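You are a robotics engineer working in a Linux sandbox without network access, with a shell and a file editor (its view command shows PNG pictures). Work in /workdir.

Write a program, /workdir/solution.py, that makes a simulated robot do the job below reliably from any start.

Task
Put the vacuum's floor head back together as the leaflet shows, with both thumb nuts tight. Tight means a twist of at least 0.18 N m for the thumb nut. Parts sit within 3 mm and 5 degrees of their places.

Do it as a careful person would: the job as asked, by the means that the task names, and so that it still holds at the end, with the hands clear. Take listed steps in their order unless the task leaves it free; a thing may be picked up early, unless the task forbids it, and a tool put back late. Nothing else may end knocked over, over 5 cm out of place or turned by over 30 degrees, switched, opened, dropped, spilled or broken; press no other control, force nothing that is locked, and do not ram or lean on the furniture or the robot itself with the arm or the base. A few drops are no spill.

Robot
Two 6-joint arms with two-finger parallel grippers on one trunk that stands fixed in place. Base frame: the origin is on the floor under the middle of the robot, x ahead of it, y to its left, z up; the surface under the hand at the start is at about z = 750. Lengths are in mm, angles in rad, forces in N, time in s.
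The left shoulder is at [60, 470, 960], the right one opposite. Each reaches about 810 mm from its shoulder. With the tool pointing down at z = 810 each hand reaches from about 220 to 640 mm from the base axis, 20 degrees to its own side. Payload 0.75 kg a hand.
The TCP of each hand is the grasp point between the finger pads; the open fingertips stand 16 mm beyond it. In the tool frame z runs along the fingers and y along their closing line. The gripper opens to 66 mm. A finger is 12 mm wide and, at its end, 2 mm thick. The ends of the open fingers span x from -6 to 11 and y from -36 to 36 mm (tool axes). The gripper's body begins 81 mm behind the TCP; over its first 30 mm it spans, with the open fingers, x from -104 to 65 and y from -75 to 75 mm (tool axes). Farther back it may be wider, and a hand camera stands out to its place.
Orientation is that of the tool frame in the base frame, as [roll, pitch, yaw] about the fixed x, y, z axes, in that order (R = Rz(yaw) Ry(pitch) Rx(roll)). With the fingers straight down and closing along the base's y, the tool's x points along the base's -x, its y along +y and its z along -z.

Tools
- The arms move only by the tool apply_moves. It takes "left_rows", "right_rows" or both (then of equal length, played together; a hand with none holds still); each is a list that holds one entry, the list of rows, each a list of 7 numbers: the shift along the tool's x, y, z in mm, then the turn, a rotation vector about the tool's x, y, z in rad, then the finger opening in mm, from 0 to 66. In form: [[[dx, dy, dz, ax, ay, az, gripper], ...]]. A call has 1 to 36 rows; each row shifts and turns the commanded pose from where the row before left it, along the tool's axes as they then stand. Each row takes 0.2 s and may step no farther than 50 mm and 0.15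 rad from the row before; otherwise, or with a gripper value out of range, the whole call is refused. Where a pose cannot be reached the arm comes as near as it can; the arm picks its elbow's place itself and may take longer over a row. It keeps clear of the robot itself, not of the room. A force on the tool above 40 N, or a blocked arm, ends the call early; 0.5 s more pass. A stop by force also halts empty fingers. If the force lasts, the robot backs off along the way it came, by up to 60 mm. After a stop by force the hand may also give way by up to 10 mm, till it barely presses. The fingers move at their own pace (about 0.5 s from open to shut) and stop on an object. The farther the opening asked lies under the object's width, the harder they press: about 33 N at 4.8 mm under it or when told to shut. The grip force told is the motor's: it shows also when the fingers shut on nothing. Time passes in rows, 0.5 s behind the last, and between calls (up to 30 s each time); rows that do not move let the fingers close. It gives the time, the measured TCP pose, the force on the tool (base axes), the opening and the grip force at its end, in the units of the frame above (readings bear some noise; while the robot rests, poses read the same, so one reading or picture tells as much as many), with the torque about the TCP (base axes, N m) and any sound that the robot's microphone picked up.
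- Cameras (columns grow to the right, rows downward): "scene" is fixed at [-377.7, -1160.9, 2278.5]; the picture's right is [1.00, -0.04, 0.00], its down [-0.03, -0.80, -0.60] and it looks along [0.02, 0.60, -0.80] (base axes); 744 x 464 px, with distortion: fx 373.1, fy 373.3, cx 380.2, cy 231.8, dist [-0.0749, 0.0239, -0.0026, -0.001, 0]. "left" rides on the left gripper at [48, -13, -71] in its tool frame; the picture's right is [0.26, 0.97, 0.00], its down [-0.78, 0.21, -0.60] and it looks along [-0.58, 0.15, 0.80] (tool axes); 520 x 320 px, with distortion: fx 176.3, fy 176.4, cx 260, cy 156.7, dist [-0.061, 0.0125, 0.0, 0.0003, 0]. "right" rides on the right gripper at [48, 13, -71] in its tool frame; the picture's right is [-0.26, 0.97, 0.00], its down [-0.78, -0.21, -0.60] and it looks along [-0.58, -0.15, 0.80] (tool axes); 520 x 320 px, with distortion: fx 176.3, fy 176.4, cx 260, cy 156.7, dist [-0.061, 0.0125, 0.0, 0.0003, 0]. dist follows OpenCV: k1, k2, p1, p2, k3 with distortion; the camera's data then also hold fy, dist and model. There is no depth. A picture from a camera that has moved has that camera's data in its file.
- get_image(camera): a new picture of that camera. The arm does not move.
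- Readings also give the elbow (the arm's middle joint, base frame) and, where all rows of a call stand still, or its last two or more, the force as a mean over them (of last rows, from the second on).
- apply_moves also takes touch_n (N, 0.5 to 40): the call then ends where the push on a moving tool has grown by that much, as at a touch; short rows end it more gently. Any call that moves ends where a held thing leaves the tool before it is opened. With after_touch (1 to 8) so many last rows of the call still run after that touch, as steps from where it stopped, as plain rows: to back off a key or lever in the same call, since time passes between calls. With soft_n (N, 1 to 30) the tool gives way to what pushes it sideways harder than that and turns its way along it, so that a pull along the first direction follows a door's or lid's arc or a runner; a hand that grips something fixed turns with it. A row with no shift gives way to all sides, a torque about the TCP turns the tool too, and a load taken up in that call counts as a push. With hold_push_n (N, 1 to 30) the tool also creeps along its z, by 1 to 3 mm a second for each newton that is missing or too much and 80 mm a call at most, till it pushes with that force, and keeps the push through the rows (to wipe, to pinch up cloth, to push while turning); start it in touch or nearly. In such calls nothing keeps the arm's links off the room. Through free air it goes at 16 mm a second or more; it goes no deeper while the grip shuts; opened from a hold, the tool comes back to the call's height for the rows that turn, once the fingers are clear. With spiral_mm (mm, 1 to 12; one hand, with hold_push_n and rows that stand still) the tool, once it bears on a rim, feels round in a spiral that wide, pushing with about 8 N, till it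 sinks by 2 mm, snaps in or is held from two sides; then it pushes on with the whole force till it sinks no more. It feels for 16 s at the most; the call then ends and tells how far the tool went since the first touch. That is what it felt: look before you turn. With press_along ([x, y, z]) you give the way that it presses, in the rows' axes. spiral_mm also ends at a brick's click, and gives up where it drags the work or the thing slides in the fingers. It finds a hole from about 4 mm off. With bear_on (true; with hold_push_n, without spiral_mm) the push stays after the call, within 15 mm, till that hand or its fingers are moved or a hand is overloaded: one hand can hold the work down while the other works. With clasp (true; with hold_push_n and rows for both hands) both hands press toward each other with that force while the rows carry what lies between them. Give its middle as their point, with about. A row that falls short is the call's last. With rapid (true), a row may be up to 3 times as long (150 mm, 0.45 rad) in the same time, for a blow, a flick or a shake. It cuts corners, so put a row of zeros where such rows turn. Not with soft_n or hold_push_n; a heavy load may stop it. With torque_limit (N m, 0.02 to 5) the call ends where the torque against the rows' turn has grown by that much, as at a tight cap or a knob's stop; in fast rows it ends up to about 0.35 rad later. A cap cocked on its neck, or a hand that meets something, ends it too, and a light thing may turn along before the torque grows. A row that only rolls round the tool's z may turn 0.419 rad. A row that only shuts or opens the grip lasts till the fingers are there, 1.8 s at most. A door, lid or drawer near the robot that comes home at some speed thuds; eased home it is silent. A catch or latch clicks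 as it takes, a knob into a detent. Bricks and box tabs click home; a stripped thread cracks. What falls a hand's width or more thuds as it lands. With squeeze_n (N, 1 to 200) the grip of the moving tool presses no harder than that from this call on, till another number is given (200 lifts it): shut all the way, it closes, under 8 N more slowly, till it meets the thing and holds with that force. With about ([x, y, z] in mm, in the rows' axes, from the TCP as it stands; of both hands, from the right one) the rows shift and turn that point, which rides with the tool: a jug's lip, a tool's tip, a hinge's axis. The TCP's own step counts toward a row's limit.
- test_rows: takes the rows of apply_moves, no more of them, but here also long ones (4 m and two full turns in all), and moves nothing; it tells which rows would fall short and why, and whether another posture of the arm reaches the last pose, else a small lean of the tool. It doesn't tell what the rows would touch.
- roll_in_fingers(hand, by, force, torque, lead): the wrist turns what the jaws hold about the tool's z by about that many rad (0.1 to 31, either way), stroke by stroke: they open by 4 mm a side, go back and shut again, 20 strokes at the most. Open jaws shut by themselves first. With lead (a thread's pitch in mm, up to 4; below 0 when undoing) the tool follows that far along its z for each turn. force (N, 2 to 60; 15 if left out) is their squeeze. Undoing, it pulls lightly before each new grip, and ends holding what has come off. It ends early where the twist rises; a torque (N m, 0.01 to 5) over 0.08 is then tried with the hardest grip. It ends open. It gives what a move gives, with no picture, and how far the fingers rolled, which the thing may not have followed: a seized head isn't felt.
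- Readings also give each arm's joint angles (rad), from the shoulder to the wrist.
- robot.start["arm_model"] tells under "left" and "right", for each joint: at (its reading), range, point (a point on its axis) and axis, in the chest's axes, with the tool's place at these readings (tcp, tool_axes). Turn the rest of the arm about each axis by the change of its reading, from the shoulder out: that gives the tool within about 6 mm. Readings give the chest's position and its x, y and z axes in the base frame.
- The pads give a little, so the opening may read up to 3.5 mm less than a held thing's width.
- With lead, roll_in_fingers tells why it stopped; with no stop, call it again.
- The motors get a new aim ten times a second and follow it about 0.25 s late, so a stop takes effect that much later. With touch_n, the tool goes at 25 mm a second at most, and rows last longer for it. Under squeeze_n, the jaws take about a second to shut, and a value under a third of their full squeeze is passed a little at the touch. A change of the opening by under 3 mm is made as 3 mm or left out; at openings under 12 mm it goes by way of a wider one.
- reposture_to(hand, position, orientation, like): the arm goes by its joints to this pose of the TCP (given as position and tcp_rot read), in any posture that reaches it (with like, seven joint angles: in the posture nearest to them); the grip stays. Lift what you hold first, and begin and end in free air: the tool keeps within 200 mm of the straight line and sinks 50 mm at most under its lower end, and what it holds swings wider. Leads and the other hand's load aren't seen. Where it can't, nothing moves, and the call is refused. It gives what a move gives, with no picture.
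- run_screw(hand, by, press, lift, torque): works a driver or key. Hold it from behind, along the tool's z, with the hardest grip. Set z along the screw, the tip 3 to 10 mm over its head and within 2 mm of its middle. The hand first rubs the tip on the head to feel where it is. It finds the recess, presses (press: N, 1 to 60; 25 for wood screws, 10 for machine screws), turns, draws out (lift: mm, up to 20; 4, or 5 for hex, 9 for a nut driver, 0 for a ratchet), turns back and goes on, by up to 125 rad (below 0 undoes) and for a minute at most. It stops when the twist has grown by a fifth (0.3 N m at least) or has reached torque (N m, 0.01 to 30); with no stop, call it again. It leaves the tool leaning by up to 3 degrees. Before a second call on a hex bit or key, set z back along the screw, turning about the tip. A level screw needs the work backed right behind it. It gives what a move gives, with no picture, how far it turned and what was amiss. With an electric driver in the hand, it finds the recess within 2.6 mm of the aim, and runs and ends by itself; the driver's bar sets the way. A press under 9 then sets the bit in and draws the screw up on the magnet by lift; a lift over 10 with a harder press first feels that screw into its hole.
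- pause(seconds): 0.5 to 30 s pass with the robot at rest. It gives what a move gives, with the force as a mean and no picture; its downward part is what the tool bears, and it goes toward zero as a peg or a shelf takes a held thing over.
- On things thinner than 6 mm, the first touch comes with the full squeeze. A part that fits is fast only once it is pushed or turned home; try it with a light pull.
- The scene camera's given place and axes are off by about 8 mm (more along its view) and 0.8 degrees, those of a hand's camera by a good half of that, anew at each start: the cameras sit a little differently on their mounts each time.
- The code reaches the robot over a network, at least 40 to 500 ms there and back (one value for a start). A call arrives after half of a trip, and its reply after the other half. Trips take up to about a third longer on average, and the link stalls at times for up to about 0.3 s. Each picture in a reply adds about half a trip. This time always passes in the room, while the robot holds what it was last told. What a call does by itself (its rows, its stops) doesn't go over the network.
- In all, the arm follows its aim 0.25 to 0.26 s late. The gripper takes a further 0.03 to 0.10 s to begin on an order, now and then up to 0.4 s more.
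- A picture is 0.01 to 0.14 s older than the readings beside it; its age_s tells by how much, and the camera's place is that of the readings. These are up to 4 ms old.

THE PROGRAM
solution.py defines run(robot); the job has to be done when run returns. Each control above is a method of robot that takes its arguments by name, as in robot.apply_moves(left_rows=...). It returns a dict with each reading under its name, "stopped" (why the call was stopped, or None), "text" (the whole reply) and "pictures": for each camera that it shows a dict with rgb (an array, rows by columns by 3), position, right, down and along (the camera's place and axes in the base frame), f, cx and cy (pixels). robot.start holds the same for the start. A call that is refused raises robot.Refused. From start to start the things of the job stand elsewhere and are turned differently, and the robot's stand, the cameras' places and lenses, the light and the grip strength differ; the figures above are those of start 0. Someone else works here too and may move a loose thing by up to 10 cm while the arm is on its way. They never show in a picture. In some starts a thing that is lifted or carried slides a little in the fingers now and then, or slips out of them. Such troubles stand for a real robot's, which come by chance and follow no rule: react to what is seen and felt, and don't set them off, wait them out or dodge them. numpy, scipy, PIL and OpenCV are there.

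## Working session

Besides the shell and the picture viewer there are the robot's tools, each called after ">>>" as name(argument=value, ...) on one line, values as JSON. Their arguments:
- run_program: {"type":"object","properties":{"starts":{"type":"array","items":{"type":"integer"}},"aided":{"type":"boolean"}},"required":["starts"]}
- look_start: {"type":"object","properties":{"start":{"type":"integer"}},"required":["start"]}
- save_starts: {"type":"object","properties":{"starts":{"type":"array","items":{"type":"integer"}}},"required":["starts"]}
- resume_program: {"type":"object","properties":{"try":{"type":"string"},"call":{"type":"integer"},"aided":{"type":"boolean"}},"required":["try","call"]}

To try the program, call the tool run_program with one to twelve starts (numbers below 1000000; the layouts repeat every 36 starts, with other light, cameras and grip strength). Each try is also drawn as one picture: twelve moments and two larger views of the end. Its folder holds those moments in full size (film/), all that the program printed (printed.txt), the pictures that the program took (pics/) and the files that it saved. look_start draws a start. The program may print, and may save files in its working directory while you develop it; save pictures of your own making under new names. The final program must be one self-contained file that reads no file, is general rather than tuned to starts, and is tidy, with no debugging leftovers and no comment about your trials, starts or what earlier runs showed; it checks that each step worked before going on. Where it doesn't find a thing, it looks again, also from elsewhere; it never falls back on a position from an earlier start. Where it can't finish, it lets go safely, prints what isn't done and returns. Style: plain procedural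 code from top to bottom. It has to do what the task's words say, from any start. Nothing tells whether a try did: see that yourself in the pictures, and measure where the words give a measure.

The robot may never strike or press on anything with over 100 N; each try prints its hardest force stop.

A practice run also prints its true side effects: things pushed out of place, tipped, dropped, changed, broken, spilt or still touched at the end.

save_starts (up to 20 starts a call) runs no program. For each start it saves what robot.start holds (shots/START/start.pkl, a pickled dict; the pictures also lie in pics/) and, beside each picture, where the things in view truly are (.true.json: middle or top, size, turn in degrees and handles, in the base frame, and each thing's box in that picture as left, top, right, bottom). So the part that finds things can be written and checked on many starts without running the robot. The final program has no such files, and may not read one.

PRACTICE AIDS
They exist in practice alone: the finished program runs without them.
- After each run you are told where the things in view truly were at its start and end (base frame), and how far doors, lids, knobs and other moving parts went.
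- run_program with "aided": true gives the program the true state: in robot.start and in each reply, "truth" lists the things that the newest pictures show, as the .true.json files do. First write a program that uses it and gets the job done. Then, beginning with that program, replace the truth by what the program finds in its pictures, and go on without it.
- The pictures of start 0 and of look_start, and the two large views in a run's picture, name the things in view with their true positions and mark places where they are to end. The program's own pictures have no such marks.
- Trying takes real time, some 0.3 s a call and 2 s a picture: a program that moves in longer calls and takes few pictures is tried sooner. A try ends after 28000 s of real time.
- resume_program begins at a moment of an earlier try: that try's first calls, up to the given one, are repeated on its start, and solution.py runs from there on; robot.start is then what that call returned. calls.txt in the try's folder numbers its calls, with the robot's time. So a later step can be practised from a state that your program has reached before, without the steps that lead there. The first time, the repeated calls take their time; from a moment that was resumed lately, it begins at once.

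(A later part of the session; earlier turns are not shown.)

```bash
cd /workdir && wc -l src/*.py *.py && cat mk && cat src/a_geom.py src/b_move.py
```

```text
   166 src/a_geom.py
   142 src/b_move.py
   270 src/c_cam.py
   170 src/d_model.py
    67 src/e_find.py
   169 src/g_plan.py
   195 src/h_hand.py
    54 src/hook.py
    47 src/i_board.py
    72 base.py
    38 dev.py
    51 dims.py
    28 dv.py
    60 f1.py
    64 grid0.py
    17 lay.py
    86 mdl0.py
    11 mont.py
    17 plot.py
    20 rp.py
  1226 sol.py
  1312 solution.py
     5 sv.py
     9 t10.py
    14 t11.py
    29 t12.py
     5 t13.py
    17 t14.py
     9 t2.py
    12 t3.py
    19 t4.py
     7 t5.py
    19 t6.py
    25 t7.py
     9 t8.py
     3 t9.py
    12 tab.py
    20 x1.py
    14 x2.py
    51 x3.py
    37 x4.py
    26 x5.py
    28 x6.py
    20 x7.py
    16 x8.py
    24 xl.py
    16 xs.py
  4728 total
#!/bin/bash
cd /workdir; cat src/[a-z]_*.py > sol.py; cat sol.py src/hook.py "$@" > solution.py; python -c "import solution"
"""Puts the vacuum's floor head together: bearing blocks, brush roller, wheels, sole plate, thumb nuts.

All places are in the board's frame: its origin is the middle of the mat, x points away from the
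robot, z up. The hand cameras find themselves from the mat's printed grid, which also calibrates
the arms. Parts are found by colour and measured by fitting their edges. Lengths are in mm.
"""
from types import SimpleNamespace

import cv2
import numpy as np
from scipy.optimize import least_squares
from scipy.spatial import ConvexHull, cKDTree
from scipy.spatial.transform import Rotation

S = SimpleNamespace()  # what the program knows as it runs
HANDS = ("left", "right")
SIDE = {"left": 1, "right": -1}
OTHER = {"left": "right", "right": "left"}
X, Y, Z = np.eye(3)


class Trouble(Exception):
    """A step cannot be finished."""


# ---------------------------------------------------------------- poses (4 x 4 matrices)

def turn(vector):
    return cv2.Rodrigues(np.array(vector, float))[0]


def turn_of(R):
    return Rotation.from_matrix(R[:3, :3]).as_rotvec()


def pose(place=(0, 0, 0), R=np.eye(3)):
    T = np.eye(4)
    T[:3, :3], T[:3, 3] = R[:3, :3], place
    return T


def flat(x, y, z=0, yaw=0):
    return pose((x, y, z), turn(yaw * Z))


def inv(T):
    return pose(-T[:3, :3].T @ T[:3, 3], T[:3, :3].T)


def carry(T, points):
    return np.asarray(points, float) @ T[:3, :3].T + T[:3, 3]


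def nudge(T, step):
    """T shifted by step[:3] and turned about its own origin by step[3:], in the outer axes."""
    return pose(T[:3, 3] + step[:3], turn(step[3:]) @ T[:3, :3])


def gap(A, B):
    """The step that nudges A onto B."""
    return np.r_[B[:3, 3] - A[:3, 3], turn_of(B[:3, :3] @ A[:3, :3].T)]


def shifted(T, by):
    return pose(T[:3, 3] + by, T)


def backed(T, by):
    """T drawn back along its own z."""
    return shifted(T, -by * T[:3, 2])


def norm(v):
    return np.linalg.norm(v, axis=-1)


def unit(v):
    return v / np.maximum(norm(v), 1e-9)[..., None]


def wrap(angle, period=2 * np.pi):
    return (angle + period / 2) % period - period / 2


def heading(v):
    return np.arctan2(v[1], v[0])


# ---------------------------------------------------------------- the arms

SHOULDER = {hand: np.array([60., 470 * SIDE[hand], 960]) for hand in HANDS}
UPPER_ARM, FOREARM, WRIST = np.array([59.55, 0, 300]), 300., 199.75
TIP = pose((3.5, 0, 16))  # the middle between the fingertips, in the tool's frame
DOWN = np.diag([-1., 1, -1])
LOWEST = np.array([-2.6, -1.6, .36, -1.9, .25, -3.0])
HIGHEST = np.array([2.6, 1.17, 2.9, 1.9, 2.15, 3.0])
FRICTION = np.array([4.3, 12.5, 7.5, 2.5, 2.5, 4.5]) / 1000  # by how much a moving joint trails its command
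STIFFNESS = np.array([73, 265, 230, 50, 100, 20]) * 1000  # N mm for each rad


def forward(hand, q):
    """The TCP's pose in the base frame at the joint angles q."""
    waist = turn(q[0] * Z)
    forearm = waist @ turn((q[1] + q[2] - np.pi / 2) * Y)
    wrist = SHOULDER[hand] + waist @ turn(q[1] * Y) @ UPPER_ARM + FOREARM * forearm[:, 0]
    R = forearm @ turn(q[3] * X) @ turn(q[4] * Y) @ turn(q[5] * X) @ turn(np.pi / 2 * Y)
    return pose(wrist + WRIST * R[:, 2], R)


def backward(hand, T):
    """The joint angles for a pose of the TCP in the base frame; a stretched arm beyond its reach."""
    d = T[:3, 3] - WRIST * T[:3, 2] - SHOULDER[hand]
    upper, crank = norm(UPPER_ARM), np.arctan2(UPPER_ARM[0], UPPER_ARM[2])
    span = min(norm(d), upper + FOREARM - 1e-3)
    waist = heading(d)
    shoulder = (np.arctan2(norm(d[:2]), d[2]) - crank
                - np.arccos((upper ** 2 + span ** 2 - FOREARM ** 2) / (2 * upper * span)))
    elbow = np.pi + crank - np.arccos((upper ** 2 + FOREARM ** 2 - span ** 2) / (2 * upper * FOREARM))
    M = (turn(waist * Z) @ turn((shoulder + elbow - np.pi / 2) * Y)).T @ T[:3, :3] @ turn(-np.pi / 2 * Y)
    return np.array([waist, shoulder, elbow, np.arctan2(M[1, 0], -M[2, 0]),
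                     np.arccos(np.clip(M[0, 0], -1, 1)), np.arctan2(M[0, 1], M[0, 2])])


# S.cal holds the board's x, y, z and yaw in the base frame, then for each hand the errors of its
# six joint readings and of its camera's mount. S.cov is the covariance of all these.
OFFSETS = {"left": slice(4, 10), "right": slice(16, 22)}
MOUNT = {"left": slice(10, 16), "right": slice(22, 28)}


def tip_at(hand, q=None, cal=None):
    """Where the fingertips truly are over the board when the joints read q."""
    q, cal = S.q[hand] if q is None else q, S.cal if cal is None else cal
    return inv(flat(*cal[:4])) @ forward(hand, q + cal[OFFSETS[hand]]) @ TIP


def joints_for(hand, T):
    return backward(hand, flat(*S.cal[:4]) @ T @ inv(TIP)) - S.cal[OFFSETS[hand]]


def reaches(hand, *poses):
    angles = np.array([joints_for(hand, T) for T in poses])
    both = np.r_[angles, angles + S.cal[OFFSETS[hand]]]
    return bool(np.all(both > LOWEST) and np.all(both < HIGHEST))


def strain(hand, T):
    """How awkward a pose is for the arm: 0 at ease, more with a stretched elbow or a wound-up wrist."""
    q = joints_for(hand, T)
    return 8 * max(0, .8 - q[2]) + .1 * abs(q[5]) + 4 * max(0, abs(q[5]) - 2.5) + 4 * max(0, .5 - q[4])


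def mount(hand, cal=None):
    """The camera's pose in the frame of the fingertips."""
    return nudge(S.mount[hand], (S.cal if cal is None else cal)[MOUNT[hand]])


def downward(place, yaw=0., lean=(0, 0, 0)):
    """A pose of the fingertips; at yaw 0 they close along y and the camera is on the robot's side."""
    return pose(place, turn(lean) @ turn(yaw * Z) @ DOWN)


def outward(hand, place):
    """The axis about which the tool leans so that its tips reach farther toward place."""
    return np.cross(unit((place - carry(inv(flat(*S.cal[:4])), SHOULDER[hand])) * [1, 1, 0]), Z)


# ---------------------------------------------------------------- moving

def read(reply):
    S.reply = reply
    for hand in HANDS:
        R = Rotation.from_euler("xyz", reply[hand + "_tcp_rot"]).as_matrix()
        S.q[hand] = backward(hand, pose(reply[hand + "_position"], R))
        S.width[hand] = reply[hand + "_grip_width"]


def play(hand, aims, rest=2, **options):
    """Commands the joint angles in aims, a row each."""
    poses = [forward(hand, q) for q in [S.aim[hand], *aims]]
    steps = [inv(A) @ B for A, B in zip(poses, poses[1:])] + [np.eye(4)] * rest
    rows = [[*map(float, T[:3, 3]), *map(float, turn_of(T)), float(S.grip[hand])] for T in steps]
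    for first in range(0, len(rows), 36):
        reply = S.robot.apply_moves(**{hand + "_rows": [rows[first:first + 36]]}, **options)
        read(reply)
        if reply["stopped"] or "out of reach" in reply["text"]:
            S.aim[hand] = S.q[hand].copy()
            raise Trouble(f"the {hand} arm was stopped: {reply['stopped'] or 'out of reach'}")
    S.aim[hand] = aims[-1] if len(aims) else S.aim[hand]


def line(hand, q0, q1, speed):
    """Joint angles, a row apart, that take the wrist along a straight line, easing in and out."""
    A, B = forward(hand, q0), forward(hand, q1)
    wrists = [T[:3, 3] - WRIST * T[:3, 2] for T in (A, B)]
    length = max(norm(B[:3, 3] - A[:3, 3]), norm(wrists[1] - wrists[0]))
    count = int(max(length / (speed * .2), np.abs(q1 - q0).sum() / .4, norm(gap(A, B)[3:]) / .08,
                    abs(q1[5] - q0[5]) / .07)) + 1
    path = []
    for t in np.arange(1, count + 1) / count:
        t -= .4 * np.sin(2 * np.pi * t) / (2 * np.pi)
        axis = unit(A[:3, 2] + t * (B[:3, 2] - A[:3, 2]))
        across = unit(np.cross(axis, A[:3, 0] if abs(axis @ A[:3, 0]) < .9 else A[:3, 1]))
        R = np.c_[across, np.cross(axis, across), axis]
        q = backward(hand, pose(wrists[0] + t * (wrists[1] - wrists[0]) + WRIST * axis, R))
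        path.append(np.r_[q[:5], q0[5] + t * (q1[5] - q0[5])])
    return path


def follow(hand, path, free=True, **options):
    """Takes the joints along path, leading each one by its friction in the way that it moves."""
    lead, at, aims = S.aim[hand] - S.q[hand], S.q[hand], []
    for q in path:
        moves = np.abs(q - at) > .0008
        lead, at = np.where(moves, FRICTION * np.sign(q - at), lead), np.where(moves, q, at)
        aims.append(at + lead)
    play(hand, aims, **options)
    if free:
        S.aim[hand] = S.q[hand] + lead


def glide(hand, *poses, speed=140, **options):
    """Moves the fingertips through the poses in straight lines."""
    if not reaches(hand, poses[-1]):
        raise Trouble(f"the {hand} arm cannot reach far enough")
    path = [S.q[hand]]
    for T in poses:
        path += line(hand, path[-1], joints_for(hand, T), speed)
    follow(hand, path[1:], **options)


def slopes(hand, q):
    """How the fingertips shift and turn with each joint."""
    return np.array([gap(tip_at(hand, q), tip_at(hand, q + 1e-4 * e)) / 1e-4 for e in np.eye(6)])


def creep(hand, place, height_matters=.3):
    """One small shift of the command, chosen so that the joints' friction leaves the tips at place."""
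    q, now, lead = S.q[hand], tip_at(hand), S.aim[hand] - S.q[hand]
    J = slopes(hand, q)
    wanted, best = place - now[:3, 3], place - now[:3, 3]
    for spacing in (1, .2):
        shifts = best + spacing * np.mgrid[-8:9, -8:9, -8:9].reshape(3, -1).T
        pull = lead + shifts @ np.linalg.inv(J)[:3]
        motion = (pull - np.clip(pull, -FRICTION, FRICTION)) @ J
        best = shifts[np.argmin((((motion[:, :3] - wanted) * [1, 1, height_matters]) ** 2).sum(1)
                                + (25 * norm(motion[:, 3:])) ** 2 + .004 * norm(shifts - wanted) ** 2)]
    start, shift = forward(hand, S.aim[hand]), turn(S.cal[3] * Z) @ best
    count = int(norm(shift) / 3) + 2
    play(hand, [backward(hand, shifted(start, shift * (i + 1) / count)) for i in range(count)], rest=1)
    moved = S.q[hand] - q
    S.aim[hand] = S.q[hand] + np.where(np.abs(moved) > .003, FRICTION * np.sign(moved),
                                       np.clip(S.aim[hand] - S.q[hand], -FRICTION, FRICTION))


def settle(hand, place, tolerance=.7, height_matters=.3):
    for _ in range(5):
        if norm((place - tip_at(hand)[:3, 3]) * [1, 1, height_matters]) < tolerance:
            break
        creep(hand, place, height_matters)


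def command(hand, aim, step=.012, rest=2):
    """Shifts the command evenly to the joint angles aim, wherever the arm itself gets."""
    count = int(np.abs(aim - S.aim[hand]).max() / step) + 1
    play(hand, list(np.linspace(S.aim[hand], aim, count + 1)[1:]), rest)


def relax(hand):
    """Takes the command back to where the arm is, so that it no longer presses."""
    command(hand, S.q[hand].copy())


def jaws(hand, width, **options):
    S.grip[hand] = width
    play(hand, [], rest=4, **options)
    return S.width[hand]


def raised(hand, T, height):
    """T lifted to at least that height, drawn in toward the shoulder as far as the reach needs."""
    T = shifted(T, Z * max(0, height - T[2, 3]))
    for _ in range(30):
        if reaches(hand, T):
            break
        T = shifted(T, 4 * np.cross(outward(hand, T[:3, 3]), Z))
    return T


def travel(hand, T, height=85):
    """Takes the fingertips to T over everything that stands on the board."""
    if S.out != hand:
        park(OTHER[hand])
        S.out = hand
    now = tip_at(hand)
    stops = [raised(hand, P, height) for P in (now, T) if P[2, 3] < height - 5]
    if norm(gap(now, T)[:2]) < 25 and norm(gap(now, T)[3:]) < .3:
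        stops = []
    glide(hand, *stops, T)


def park(hand):
    """Takes a hand out of the other's way, over its own end of the board."""
    now = tip_at(hand)
    T = inv(flat(*S.cal[:4])) @ downward((330, 400 * SIDE[hand], 960))
    if norm(gap(now, T)[:3]) > 40:
        glide(hand, raised(hand, now, 110), T)
```

```bash
cd /workdir && cat src/c_cam.py src/d_model.py
```

```text
# ---------------------------------------------------------------- the hand cameras

def project(view, points, cam=None):
    """The pixels at which points are seen."""
    cam = view.cam if cam is None else cam
    p = (points - cam[:3, 3]) @ cam[:3, :3]
    x, y = p[..., 0] / np.maximum(p[..., 2], .01), p[..., 1] / np.maximum(p[..., 2], .01)
    k, r2 = view.dist, np.minimum(x * x + y * y, 5)
    radial = 1 + r2 * (k[0] + r2 * (k[1] + r2 * k[4]))
    x, y = np.clip(x, -20, 20), np.clip(y, -20, 20)
    u = x * radial + 2 * k[2] * x * y + k[3] * (r2 + 2 * np.minimum(x * x, 5))
    v = y * radial + 2 * k[3] * x * y + k[2] * (r2 + 2 * np.minimum(y * y, 5))
    return np.stack([view.K[0, 2] + view.K[0, 0] * u, view.K[1, 2] + view.K[1, 1] * v], -1)


def rays(view, pixels):
    """The directions of pixels in the camera's axes, with z = 1."""
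    xy = cv2.undistortPointsIter(np.array(pixels, float).reshape(-1, 1, 2), view.K, view.dist,
                                 None, None, (3, 20, 1e-6)).reshape(-1, 2)
    return np.c_[xy, np.ones(len(xy))]


def sample(image, pixels, outside=None):
    """The image's values at any array of pixels."""
    row = np.asarray(pixels, np.float32).reshape(-1, 2)
    padded = np.r_[row, np.zeros((256 - len(row) % 256, 2), np.float32)].reshape(-1, 256, 2)
    border = dict(borderMode=cv2.BORDER_REPLICATE) if outside is None else dict(borderValue=outside)
    values = cv2.remap(image, padded, None, cv2.INTER_LINEAR, **border)
    return values.reshape(-1, *image.shape[2:])[:len(row)].reshape(*np.shape(pixels)[:-1], *image.shape[2:])


def outline(view, bodies, cam=None):
    """A picture that is 1 where any of the convex bodies, each given by its corners, is seen."""
    cam = view.cam if cam is None else cam
    image = np.zeros(view.rgb.shape[:2], np.uint8)
    for corners in bodies:
        i, j = np.triu_indices(len(corners), 1)
        t = np.linspace(0, 1, 9 if len(corners) < 30 else 3)[:, None, None]
        points = (corners[i] + t * (corners[j] - corners[i])).reshape(-1, 3)
        points = points[(points - cam[:3, 3]) @ cam[:3, 2] > 3]
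        if len(points):
            hull = cv2.convexHull(np.round(project(view, points, cam) * 8).astype(np.int32))
            cv2.fillConvexPoly(image, hull, 1, shift=3)
    return image


# One finger about the middle of its tip, y outward: a wedge and the knuckle below the camera.
FINGER = [np.array([(-4.5, 0, 0), (5, 0, 0), (-4.5, 2, 0), (5, 2, 0), (-29, 7, -66), (-29, 28, -66),
                    (16, 26, -56), (15, 5, -52), (16, 9, -91), (-24, 9, -91), (16, 30, -91)], float),
          np.array([(16 + 8.5 * np.cos(a), y, -67 + 8.5 * np.sin(a))
                    for a in np.arange(10) * np.pi / 5 for y in (7, 27)])]
# Its three straight edges against the background, each with a direction that leaves the finger.
FINGER_EDGES = [((5.1, 2.1, 0), (11.2, 15.5, -31), X, 14), ((-4.5, 0, 0), (-25.35, 5.7, -56), -X, 14),
                ((2.7, 0, 0), (-2.1, 0, 0), Z, 4)]


def fingers(width):
    return [(corners + [0, width / 2, 0]) * [1, side, 1] for side in (1, -1) for corners in FINGER]


def find_mount(hand, views):
    """Measures how the camera sits on its mount from the open fingers in its pictures."""
    grey = cv2.GaussianBlur(np.mean([v.rgb.mean(2) for v in views], 0).astype(np.float32), (0, 0), .7)
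    points, along, away = [], [], []
    for side in (1, -1):
        for a, b, out, count in FINGER_EDGES:
            a, b = [(np.array(p) + [0, S.width[hand] / 2, 0]) * [1, side, 1] for p in (a, b)]
            points += [a + t * (b - a) for t in np.linspace(.08, 1, count)]
            along, away = along + [unit(b - a)] * count, away + [out] * count
    points, view = np.array(points), views[0]

    def seen(error, shift=0):
        return project(view, points + shift, nudge(S.mount[hand], error))

    error = np.zeros(6)
    normal = unit((seen(error, .2 * np.array(along)) - seen(error))[:, ::-1] * [1, -1])
    normal *= np.sign(((seen(error, .2 * np.array(away)) - seen(error)) * normal).sum(1))[:, None]
    shifts = np.mgrid[-15:16, -15:16, -15:16].reshape(3, -1).T
    pixels, shade = seen(error, -shifts[:, None]), np.log(grey + 15)
    contrast = sample(shade, pixels + 1.5 * normal) - sample(shade, pixels - 1.5 * normal)
    error[:3] = shifts[np.clip(contrast, -.5, .7).mean(1).argmax()]
    spread = np.array([4, 4, 4, .006, .006, .006])
    for reach in (3, 2, 1.5):
        steps = np.arange(-reach - 1, reach + 1.01, .125)
        profile = sample(grey, seen(error)[:, None] + steps[:, None] * normal[:, None])
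        rise = profile[:, 16:] - profile[:, :-16]
        found = seen(error) + steps[8 + rise.argmax(1), None] * normal
        weight = np.clip(rise.max(1) / 15, 0, 1) / .4
        fit = least_squares(lambda e: np.r_[((seen(e) - found) * normal).sum(1) * weight, e / spread],
                            error, x_scale=spread, loss="cauchy")
        error = fit.x
    part = MOUNT[hand]
    S.cal[part], S.cov[part], S.cov[:, part] = error, 0, 0
    S.cov[part, part] = np.linalg.inv(fit.jac.T @ fit.jac + np.diag(spread ** -2.) / 2)


def grid_marks(view):
    """Points on thin light lines: their rays, and the normals of the planes in which the lines lie."""
    rgb = cv2.GaussianBlur(view.rgb, (0, 0), 1.1)
    g = np.log(rgb.mean(2) + 20)
    gx, gy = cv2.Sobel(g, -1, 1, 0, ksize=1) / 2, cv2.Sobel(g, -1, 0, 1, ksize=1) / 2
    xx, yy = cv2.Sobel(g, -1, 2, 0, ksize=1), cv2.Sobel(g, -1, 0, 2, ksize=1)
    xy = cv2.Sobel(g, -1, 1, 1, ksize=3) / 4
    ridge = np.hypot((xx - yy) / 2, xy) - (xx + yy) / 2
    angle = np.arctan2(2 * xy, xx - yy) / 2 + np.pi / 2
    off = (gx * np.cos(angle) + gy * np.sin(angle)) / np.maximum(ridge, 1e-6)
    ok = (ridge > .003) & (np.abs(off) < .6) & (rgb[..., 2] > .75 * rgb[..., 0]) & (rgb.mean(2) > 18)
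    ok &= view.mat > 0
    across = np.c_[np.cos(angle[ok]), np.sin(angle[ok])]
    p = np.argwhere(ok)[:, ::-1] + off[ok][:, None] * across
    one, two = sample(g, p + 4 * across), sample(g, p - 4 * across)
    height = sample(g, p) - (one + two) / 2
    ok = (np.abs(one - two) < .15) & (height > .01) & (height < .45)
    p, across = p[ok], across[ok]
    if len(p) < 30:
        return np.zeros((0, 3)), np.zeros((0, 3))
    distance, j = cKDTree(p).query(p, 24, distance_upper_bound=8)
    j = np.minimum(j, len(p) - 1)
    d = p[j] - p[:, None]
    mates = (np.isfinite(distance) & (np.abs((across[j] * across[:, None]).sum(2)) > .9)
             & (np.abs((d * across[:, None]).sum(2)) < 1 + .25 * np.minimum(distance, 8)))[..., None]
    count = mates.sum(1, keepdims=True)
    d = (d - (d * mates).sum(1, keepdims=True) / count) * mates
    spread, axes = np.linalg.eigh(np.einsum("nki,nkj->nij", d, d) / count)
    ok = (count.ravel() >= 10) & (spread[:, 0] < .12) & (spread[:, 1] > 10)
    if not ok.any():
        return np.zeros((0, 3)), np.zeros((0, 3))
    ray = rays(view, p[ok])
    return ray, unit(np.cross(ray, rays(view, p[ok] + axes[ok][:, :, 1])))


def fit_grid(view, cam, rough):
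    """The camera's pose by the 50 mm grid near the guess cam, its information matrix, and how many
    marks bear it out; or None."""
    ray, plane = grid_marks(view)
    place, R = cam[:3, 3].copy(), cam[:3, :3]
    steep = unit(ray) @ R[2] < -.35
    ray, plane = ray[steep], plane[steep]
    if len(ray) < 60:
        return None
    for scale in (.12, .08, .05, .04, .03, .02, .02) if rough else (None,):
        normal = plane @ R.T
        axis = (np.abs(normal[:, 1]) < np.abs(normal[:, 0])).astype(int)
        miss = (normal * np.eye(3)[axis]).sum(1)
        if scale:
            J = np.cross(normal, np.eye(3)[axis])
            JW = J.T / (1 + (miss / scale) ** 2) ** 2
            R = turn(-np.linalg.solve(JW @ J + .3 * np.eye(3), JW @ miss)) @ R
    ray, axis = ray[np.abs(miss) < .06], axis[np.abs(miss) < .06]
    along, across = np.eye(3)[axis], np.eye(3)[1 - axis]
    if rough:
        d = ray @ R.T
        slope, heights = -(d * across).sum(1) / d[:, 2], place[2] + np.arange(-45, 45, .5)
        waves = np.exp(2j * np.pi * heights[:, None] * slope / 50) / (1 + slope ** 2) @ across[:, :2]
        best = np.abs(waves).sum(1).argmax()
        place = np.r_[place[:2] + wrap(-np.angle(waves[best]) * 25 / np.pi - place[:2], 50), heights[best]]
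    floor = np.diag([.01] * 3 + [1000] * 3)
    for scale in (5, 3, 2, 1.5, 1, .7, .5, .5, .5):
        d = ray @ R.T
        hit = place - d * place[2] / d[:, 2:]
        normal = np.cross(hit - across * wrap(hit, 50) - place, along)
        size = norm((normal @ R)[:, :2]) / view.K[0, 0]
        miss = (normal * d).sum(1) / size
        J = np.c_[np.cross(d, along), np.cross(d, normal)] / size[:, None]
        JW = J.T / (1 + (miss / scale) ** 2) ** 2
        step = -np.linalg.solve(JW @ J + floor, JW @ miss)
        place, R = place + step[:3], turn(step[3:]) @ R
    good = (np.abs(miss) < .8).sum()
    return (pose(place, R), JW @ J + floor / 100, good) if good >= max(60, .45 * len(miss)) else None


def camera_at(hand, q, cal):
    return tip_at(hand, q, cal) @ mount(hand, cal)


def camera_slopes(hand, q, cal):
    """How the camera's pose changes with each number of the calibration."""
    cam, J = camera_at(hand, q, cal), np.zeros((6, len(cal)))
    for i in np.r_[0:4, OFFSETS[hand], MOUNT[hand]]:
        J[:, i] = gap(cam, camera_at(hand, q, cal + 1e-4 * np.eye(len(cal))[i])) / 1e-4
    return J


def learn(view, cam, information):
    """Updates the calibration (a Kalman filter) with one measured pose of a camera."""
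    noise = np.linalg.inv(information) + np.diag([.1 ** 2] * 3 + [.0004 ** 2] * 3)
    cal = S.cal
    for _ in range(3):
        J = camera_slopes(view.hand, view.q, cal)
        gain = S.cov @ J.T @ np.linalg.inv(J @ S.cov @ J.T + noise)
        cal = S.cal + gain @ (gap(camera_at(view.hand, view.q, cal), cam) + J @ (cal - S.cal))
    S.cal, S.cov = cal, S.cov - gain @ J @ S.cov
    S.cov = (S.cov + S.cov.T) / 2


def loosen_board(by):
    """Lets the calibration expect that the board has moved by about so much."""
    S.cov[:4, :4] += np.diag([by, by, 0, by / 400]) ** 2


def camera_of(picture):
    u, _, v = np.linalg.svd(np.array([picture["right"], picture["down"], picture["along"]]).T)
    return pose(picture["position"], u @ v)


def photograph(hand):
    picture = S.robot.get_image(camera=hand)["pictures"][hand]
    K = np.array([[picture["f"], 0, picture["cx"]], [0, picture.get("fy", picture["f"]), picture["cy"]], [0, 0, 1]])
    q = backward(hand, camera_of(picture) @ inv(TIP @ S.mount[hand]))
    return SimpleNamespace(hand=hand, q=q, K=K, dist=np.array(picture.get("dist", [0] * 5), float),
                           rgb=picture["rgb"].astype(np.float32), width=S.width[hand])


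def mask_fingers(view):
    covered = cv2.dilate(outline(view, fingers(view.width), mount(view.hand)), np.ones((5, 5), np.uint8))
    view.free = np.pad(1 - covered[3:-3, 3:-3], 3).astype(np.float32)
    view.smooth, view.mat = cv2.GaussianBlur(view.rgb, (0, 0), .6), view.free


def mask_parts(view):
    """Keeps the search for grid lines to the bare mat."""
    if S.held is not None and S.out == view.hand:
        S.held.T = tip_at(view.hand, view.q) @ S.held.grip
    covered = outline(view, [carry(part.T, SHAPES[part.kind].hull) for part in [S.housing, *S.parts]])
    view.mat = view.free * (1 - cv2.dilate(covered, np.ones((9, 9), np.uint8)))


def look(hand):
    """Takes a picture and finds where over the board the camera was."""
    view = photograph(hand)
    mask_fingers(view)
    joints, moved = OFFSETS[hand], np.minimum(np.abs(view.q - S.looked[hand]), .5)
    S.cov[joints, joints] += np.diag(.0005 ** 2 + (.002 * moved) ** 2)
    S.looked[hand] = view.q
    loosen_board(.15)
    view.cam, J = camera_at(hand, view.q, S.cal), camera_slopes(hand, view.q, S.cal)
    mask_parts(view)
    view.located = False
    sure = np.trace((J @ S.cov @ J.T)[:3, :3]) < 9
    blind = S.held is not None and S.held.kind == "plate"
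    for rough in () if blind else (False, True) if sure else (True,):
        found = fit_grid(view, view.cam, rough)
        if found is None:
            continue
        cam, information, marks = found
        miss = gap(view.cam, cam)
        odd = miss @ np.linalg.solve(J @ S.cov @ J.T + np.linalg.inv(information), miss) > 40
        firm = marks > 250 and np.trace(np.linalg.inv(information)[:3, :3]) < .3
        spy(view, rough, miss, marks, information, odd, firm)
        if firm or not (odd or rough):
            loosen_board(norm(miss[:2]) * odd)
            learn(view, cam, information)
            view.located = True
            break
    view.cam = camera_at(hand, view.q, S.cal)
    view.tip = view.cam @ inv(mount(hand))
    return view


def vantage(hand, place, distance, yaw=0., pixel_row=-.5, tilt=0.):
    """The pose from which the camera sees place over the fingertips, as steeply as the arm can."""
    eye = mount(hand) @ pose(distance * unit(np.array([0, pixel_row, 1])))
    for lean in np.radians(np.arange(0, 50, 4)):
        T = downward((0, 0, 0), yaw, (lean + tilt) * outward(hand, np.array(place, float)))
        T = shifted(T, place - (T @ eye)[:3, 3])
        if reaches(hand, T):
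            return T
    return None


# ---------------------------------------------------------------- the parts' shapes

def prism(corners, low, high, axes=(0, 1, 2), smooth=False):
    """A convex solid: its face planes, its corners, and its edges with the normals on both sides."""
    A, count = np.eye(3)[list(axes)], len(corners)
    foot, top = [np.c_[corners, np.full(count, z)] @ A for z in (low, high)]
    normals = unit(np.c_[(np.roll(corners, -1, 0) - corners)[:, ::-1] * [1, -1], np.zeros(count)]) @ A
    edges = []
    for i in range(count):
        edges += [(foot[i - 1], foot[i], normals[i - 1], -A[2], False),
                  (top[i - 1], top[i], normals[i - 1], A[2], False),
                  (foot[i], top[i], normals[i - 1], normals[i], smooth)]
    planes = np.r_[np.c_[normals, (normals * foot).sum(1)], [[*-A[2], -low], [*A[2], high]]]
    return SimpleNamespace(planes=planes, corners=np.r_[foot, top], edges=edges)


def box(x0, x1, y0, y1, z0, z1):
    y0, y1 = sorted((y0, y1))
    return prism(np.array([(x0, y0), (x1, y0), (x1, y1), (x0, y1)], float), z0, z1)


def cylinder(radius, low, high, axes=(0, 1, 2), centre=(0, 0), sides=24):
    angles = np.arange(sides) * 2 * np.pi / sides
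    return prism(centre + radius * np.c_[np.cos(angles), np.sin(angles)], low, high, axes, smooth=True)


def depth_in(solids, points):
    """How far points lie inside the solids; below zero outside."""
    return np.max([(solid.planes[:, 3] - points @ solid.planes[:, :3].T).min(-1) for solid in solids], 0)


def shape(solids, spacing):
    """A union of solids, with points along those of their edges that are edges of the whole."""
    edges = [edge for solid in solids for edge in solid.edges]
    counts = [max(1, int(norm(edge[1] - edge[0]) / spacing)) for edge in edges]
    a, b, one, two, smooth = [np.repeat([edge[k] for edge in edges], counts, 0) for k in range(5)]
    points = a + np.concatenate([(np.arange(count) + .5) / count for count in counts])[:, None] * (b - a)
    filled = sum(depth_in(solids, points + .15 * (i * one + j * two)) > 0 for i, j in ((1, 1), (1, -1), (-1, 1)))
    keep = (filled == 0) | (filled == 2) & ~smooth
    corners = np.vstack([solid.corners for solid in solids])
    return SimpleNamespace(solids=solids, hull=corners[ConvexHull(corners).vertices], points=points[keep], along=unit(b - a)[keep], one=one[keep],
                           two=two[keep], smooth=smooth[keep], hollow=filled[keep] == 2,
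                           size=norm(points).max())


def both_sides(*boxes):
    return [box(x0, x1, side * y0, side * y1, z0, z1) for x0, x1, y0, y1, z0, z1 in boxes for side in (1, -1)]


ALONG_X = (1, 2, 0)
SHAPES = {
    "housing": shape([box(-90.2, 30.1, -125.1, 125.1, 0, 4.2), box(-90.2, -86, -125.1, 125.1, 4.2, 39.6),
                      box(-38, -33.9, -125.1, 125.1, 4.2, 39.6), box(-33.9, 30.1, -80.6, 80.6, 4.2, 30),
                      *both_sides(*[(x0, x1, y0, y1, 4.2, 39.6) for x0, x1 in ((-86, -82.2), (-41.8, -38))
                                    for y0, y1 in ((107, 109.9), (122.9, 125.1))]),
                      *both_sides((-33.9, 30.1, 116, 125.1, 4.2, 30), (-33.9, -24, 89.3, 107.3, 4.2, 30),
                                  (20, 30.1, 89.3, 107.3, 4.2, 30)),
                      *both_sides(*[(x0, x1, y0, y1, 4.2, z) for y0, y1 in ((80.6, 89.3), (107.3, 116))
                                    for x0, x1, z in ((-33.9, -5.5, 30), (-5.5, 1.5, 23), (1.5, 30.1, 30))]),
                      *[cylinder(2.9, 30, 44.5, centre=(-2, y), sides=12) for y in (52.3, -52.3)]], 3),
    "block": shape([box(-5.8, 5.8, -23.45, 23.45, -17.4, -1.8), *both_sides((-5.8, 5.8, 4.7, 23.45, -1.8, 17.4))], 2),
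    "roller": shape([cylinder(13.7, -102.7, 102.7, ALONG_X), cylinder(3.9, -119.9, 119.9, ALONG_X, sides=12)], 3),
    "wheel": shape([cylinder(19.5, -6.5, 6.5, ALONG_X), cylinder(13, -6.9, 6.9, ALONG_X),
                    cylinder(2.8, -15.8, 15.8, ALONG_X, sides=12)], 2),
    "plate": shape([box(-60.3, -47.7, -125.2, 125.2, 6, 6.5), box(-16.3, .1, -125.2, 125.2, 6, 6.5),
                    box(-3, .1, -125.2, 125.2, -4.7, 6), box(.1, 60.3, -88, 88, -4.7, -4.2),
                    box(.1, 57.2, -14, 14, -4.2, 5.6),
                    *both_sides((-47.7, -16.3, 31.7, 38.3, 6, 6.5), (-47.7, -16.3, 101.9, 125.2, 6, 6.5),
                                (.1, 60.3, 108.4, 125.2, -4.7, -4.2), (.1, 6.5, 88, 108.4, -4.7, -4.2),
                                (50, 60.3, 88, 108.4, -4.7, -4.2)),
                    *[cylinder(3.5, -4.5, -4, centre=(28.1, y), sides=12) for y in (52, -52)]], 3),
    "nut": shape([cylinder(13.1, -6, 5.8), cylinder(2.9, -6.2, 6, sides=12)], 2)}


# ---------------------------------------------------------------- fitting shapes to pictures

def hidden(solids, eye, points):
    """Which points cannot be seen from eye for the solids between."""
    way, result = unit(eye - points), np.zeros(len(points), bool)
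    for solid in solids:
        slope = way @ solid.planes[:, :3].T + 1e-9
        reach = (solid.planes[:, 3] - .05 - points @ solid.planes[:, :3].T) / slope
        result |= np.where(slope < 0, reach, .4).max(1).clip(.4) < np.where(slope > 0, reach, 1e9).min(1)
    return result


def edges_seen(view, kind, T, others=()):
    """The points on a part's edges that a picture should show, their pixels and the normals there."""
    form, eye = SHAPES[kind], carry(inv(T), view.cam[:3, 3])
    one, two = [((eye - form.points) * normal).sum(1) > 0 for normal in (form.one, form.two)]
    ok = np.where(form.smooth, one != two, one | two | form.hollow)
    points = carry(T, form.points)
    pixels = project(view, points)
    along = project(view, points + .5 * form.along @ T[:3, :3].T) - pixels
    ok &= (sample(view.free, pixels, 0) > .99) & (norm(along) > .1) & (carry(inv(view.cam), points)[:, 2] > 20)
    ok[ok] = ~hidden(form.solids, eye, form.points[ok])
    for other in others:
        back = inv(other.T)
        ok[ok] = ~hidden(SHAPES[other.kind].solids, carry(back, view.cam[:3, 3]), carry(back, points[ok]))
    return points[ok], pixels[ok], unit(along[ok])[:, ::-1] * [1, -1]


def edges_across(view, pixels, normals, reach):
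    """Looks along the normals in half pixels: the steps, and at each where its edge lies and how clear it is."""
    steps = np.arange(-reach - 1, reach + 1.01, .5)
    profile = sum(sample(view.smooth, (pixels + aside * normals[:, ::-1] * [1, -1])[:, None]
                         + steps[:, None] * normals[:, None]) for aside in (-1.2, 0, 1.2)) / 3
    slope = norm(profile[:, 2:] - profile[:, :-2])
    before, at, after = slope[:, :-2], slope[:, 1:-1], slope[:, 2:]
    offsets = steps[2:-2] + np.clip(.25 * (before - after) / np.minimum(before - 2 * at + after, -1e-6), -.5, .5)
    contrast = at / (40 + profile[:, 2:-2].mean(2))
    return offsets, np.sqrt(np.clip((contrast - .02) / .2, 0, 1)) * ((at >= after) & (at > before))


def pixel_slopes(view, points, normals, frame):
    """How far the pixels move along their normals as the points shift and turn with frame."""
    pixels = project(view, points)
    slopes = np.stack([((project(view, points + .1 * axis) - pixels) * normals).sum(1) / .1
                       for axis in frame[:3, :3].T], 1)
    return np.c_[slopes, np.cross(carry(inv(frame), points), slopes)]


def search(kind, T, views, spread, others, frame, reach=22):
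    """The shift and turn in frame's axes, of about the size spread, that lays most edges on the pictures'."""
    clear, J = [], []
    for view in views:
        points, pixels, normals = edges_seen(view, kind, T, others)
        if len(points):
            clear.append(edges_across(view, pixels, normals, reach)[1])
            J.append(pixel_slopes(view, points, normals, frame))
    if not J:
        return np.zeros(6)
    every = sum(map(len, J)) // 400 + 1
    clear, J = np.vstack(clear)[::every].astype(np.float32), np.vstack(J)[::every]
    dice = np.random.default_rng(0)
    errors = np.r_[np.zeros((1, 6)), dice.normal(size=(3000, 6)) * spread]
    for blur, keep in ((1.4, 60), (1.1, 20), (.8, 5), (.6, 1)):
        support = np.minimum(cv2.GaussianBlur(clear, (13, 1), 2 * blur) * blur * 5, 1)
        columns = np.clip(np.round(2 * (errors @ J.T + reach)).astype(int), 0, 4 * reach)
        scores = support[np.arange(len(J)), columns].mean(1) - .006 * norm(errors / spread) ** 2
        best = errors[np.argsort(-scores)[:keep]]
        stride = np.minimum(np.array(spread) / 3, .7 * blur / (np.sqrt((J ** 2).mean(0)) + 1e-9))
        errors = np.r_[best, np.repeat(best, 900 // keep, 0) + dice.normal(size=(900, 6)) * stride]
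    return best[0]


def fit(kind, T, views, spread, others=(), frame=None):
    """Fits a part's edges to the pictures. spread is how far it may shift and turn in frame's axes.

    Gives the pose, the share of its edges that the pictures bear out, and how many points were seen."""
    frame, spread = pose(T[:3, 3]) if frame is None else frame, np.maximum(spread, 1e-5)
    held, error = inv(frame) @ T, search(kind, T, views, spread, others, frame)
    for reach in (3, 2, 1.5, 1.5, 1.5):
        moved = frame @ pose(error[:3], turn(error[3:]))
        H, g, borne, count = np.diag(spread ** -2), -error / spread ** 2, 0, 0
        for view in views:
            points, pixels, normals = edges_seen(view, kind, moved @ held, others)
            if len(points) < 5:
                continue
            offsets, clear = edges_across(view, pixels, normals, reach)
            nearest = np.arange(len(points)), (clear * np.exp(-.5 * (offsets / (.6 * reach)) ** 2)).argmax(1)
            off, clear = offsets[nearest], clear[nearest]
            J = pixel_slopes(view, points, normals, pose(moved[:3, 3], frame))
            JW = J.T * clear / (1 + (off / (.4 * reach)) ** 2) ** 2 / (.25 * reach ** 2)
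            H, g = H + JW @ J, g + JW @ off
            borne, count = borne + (clear * np.exp(-off ** 2)).sum(), count + len(points)
        error = error + np.linalg.solve(H, g)
    return frame @ pose(error[:3], turn(error[3:])) @ held, borne / max(count, 1), count
```

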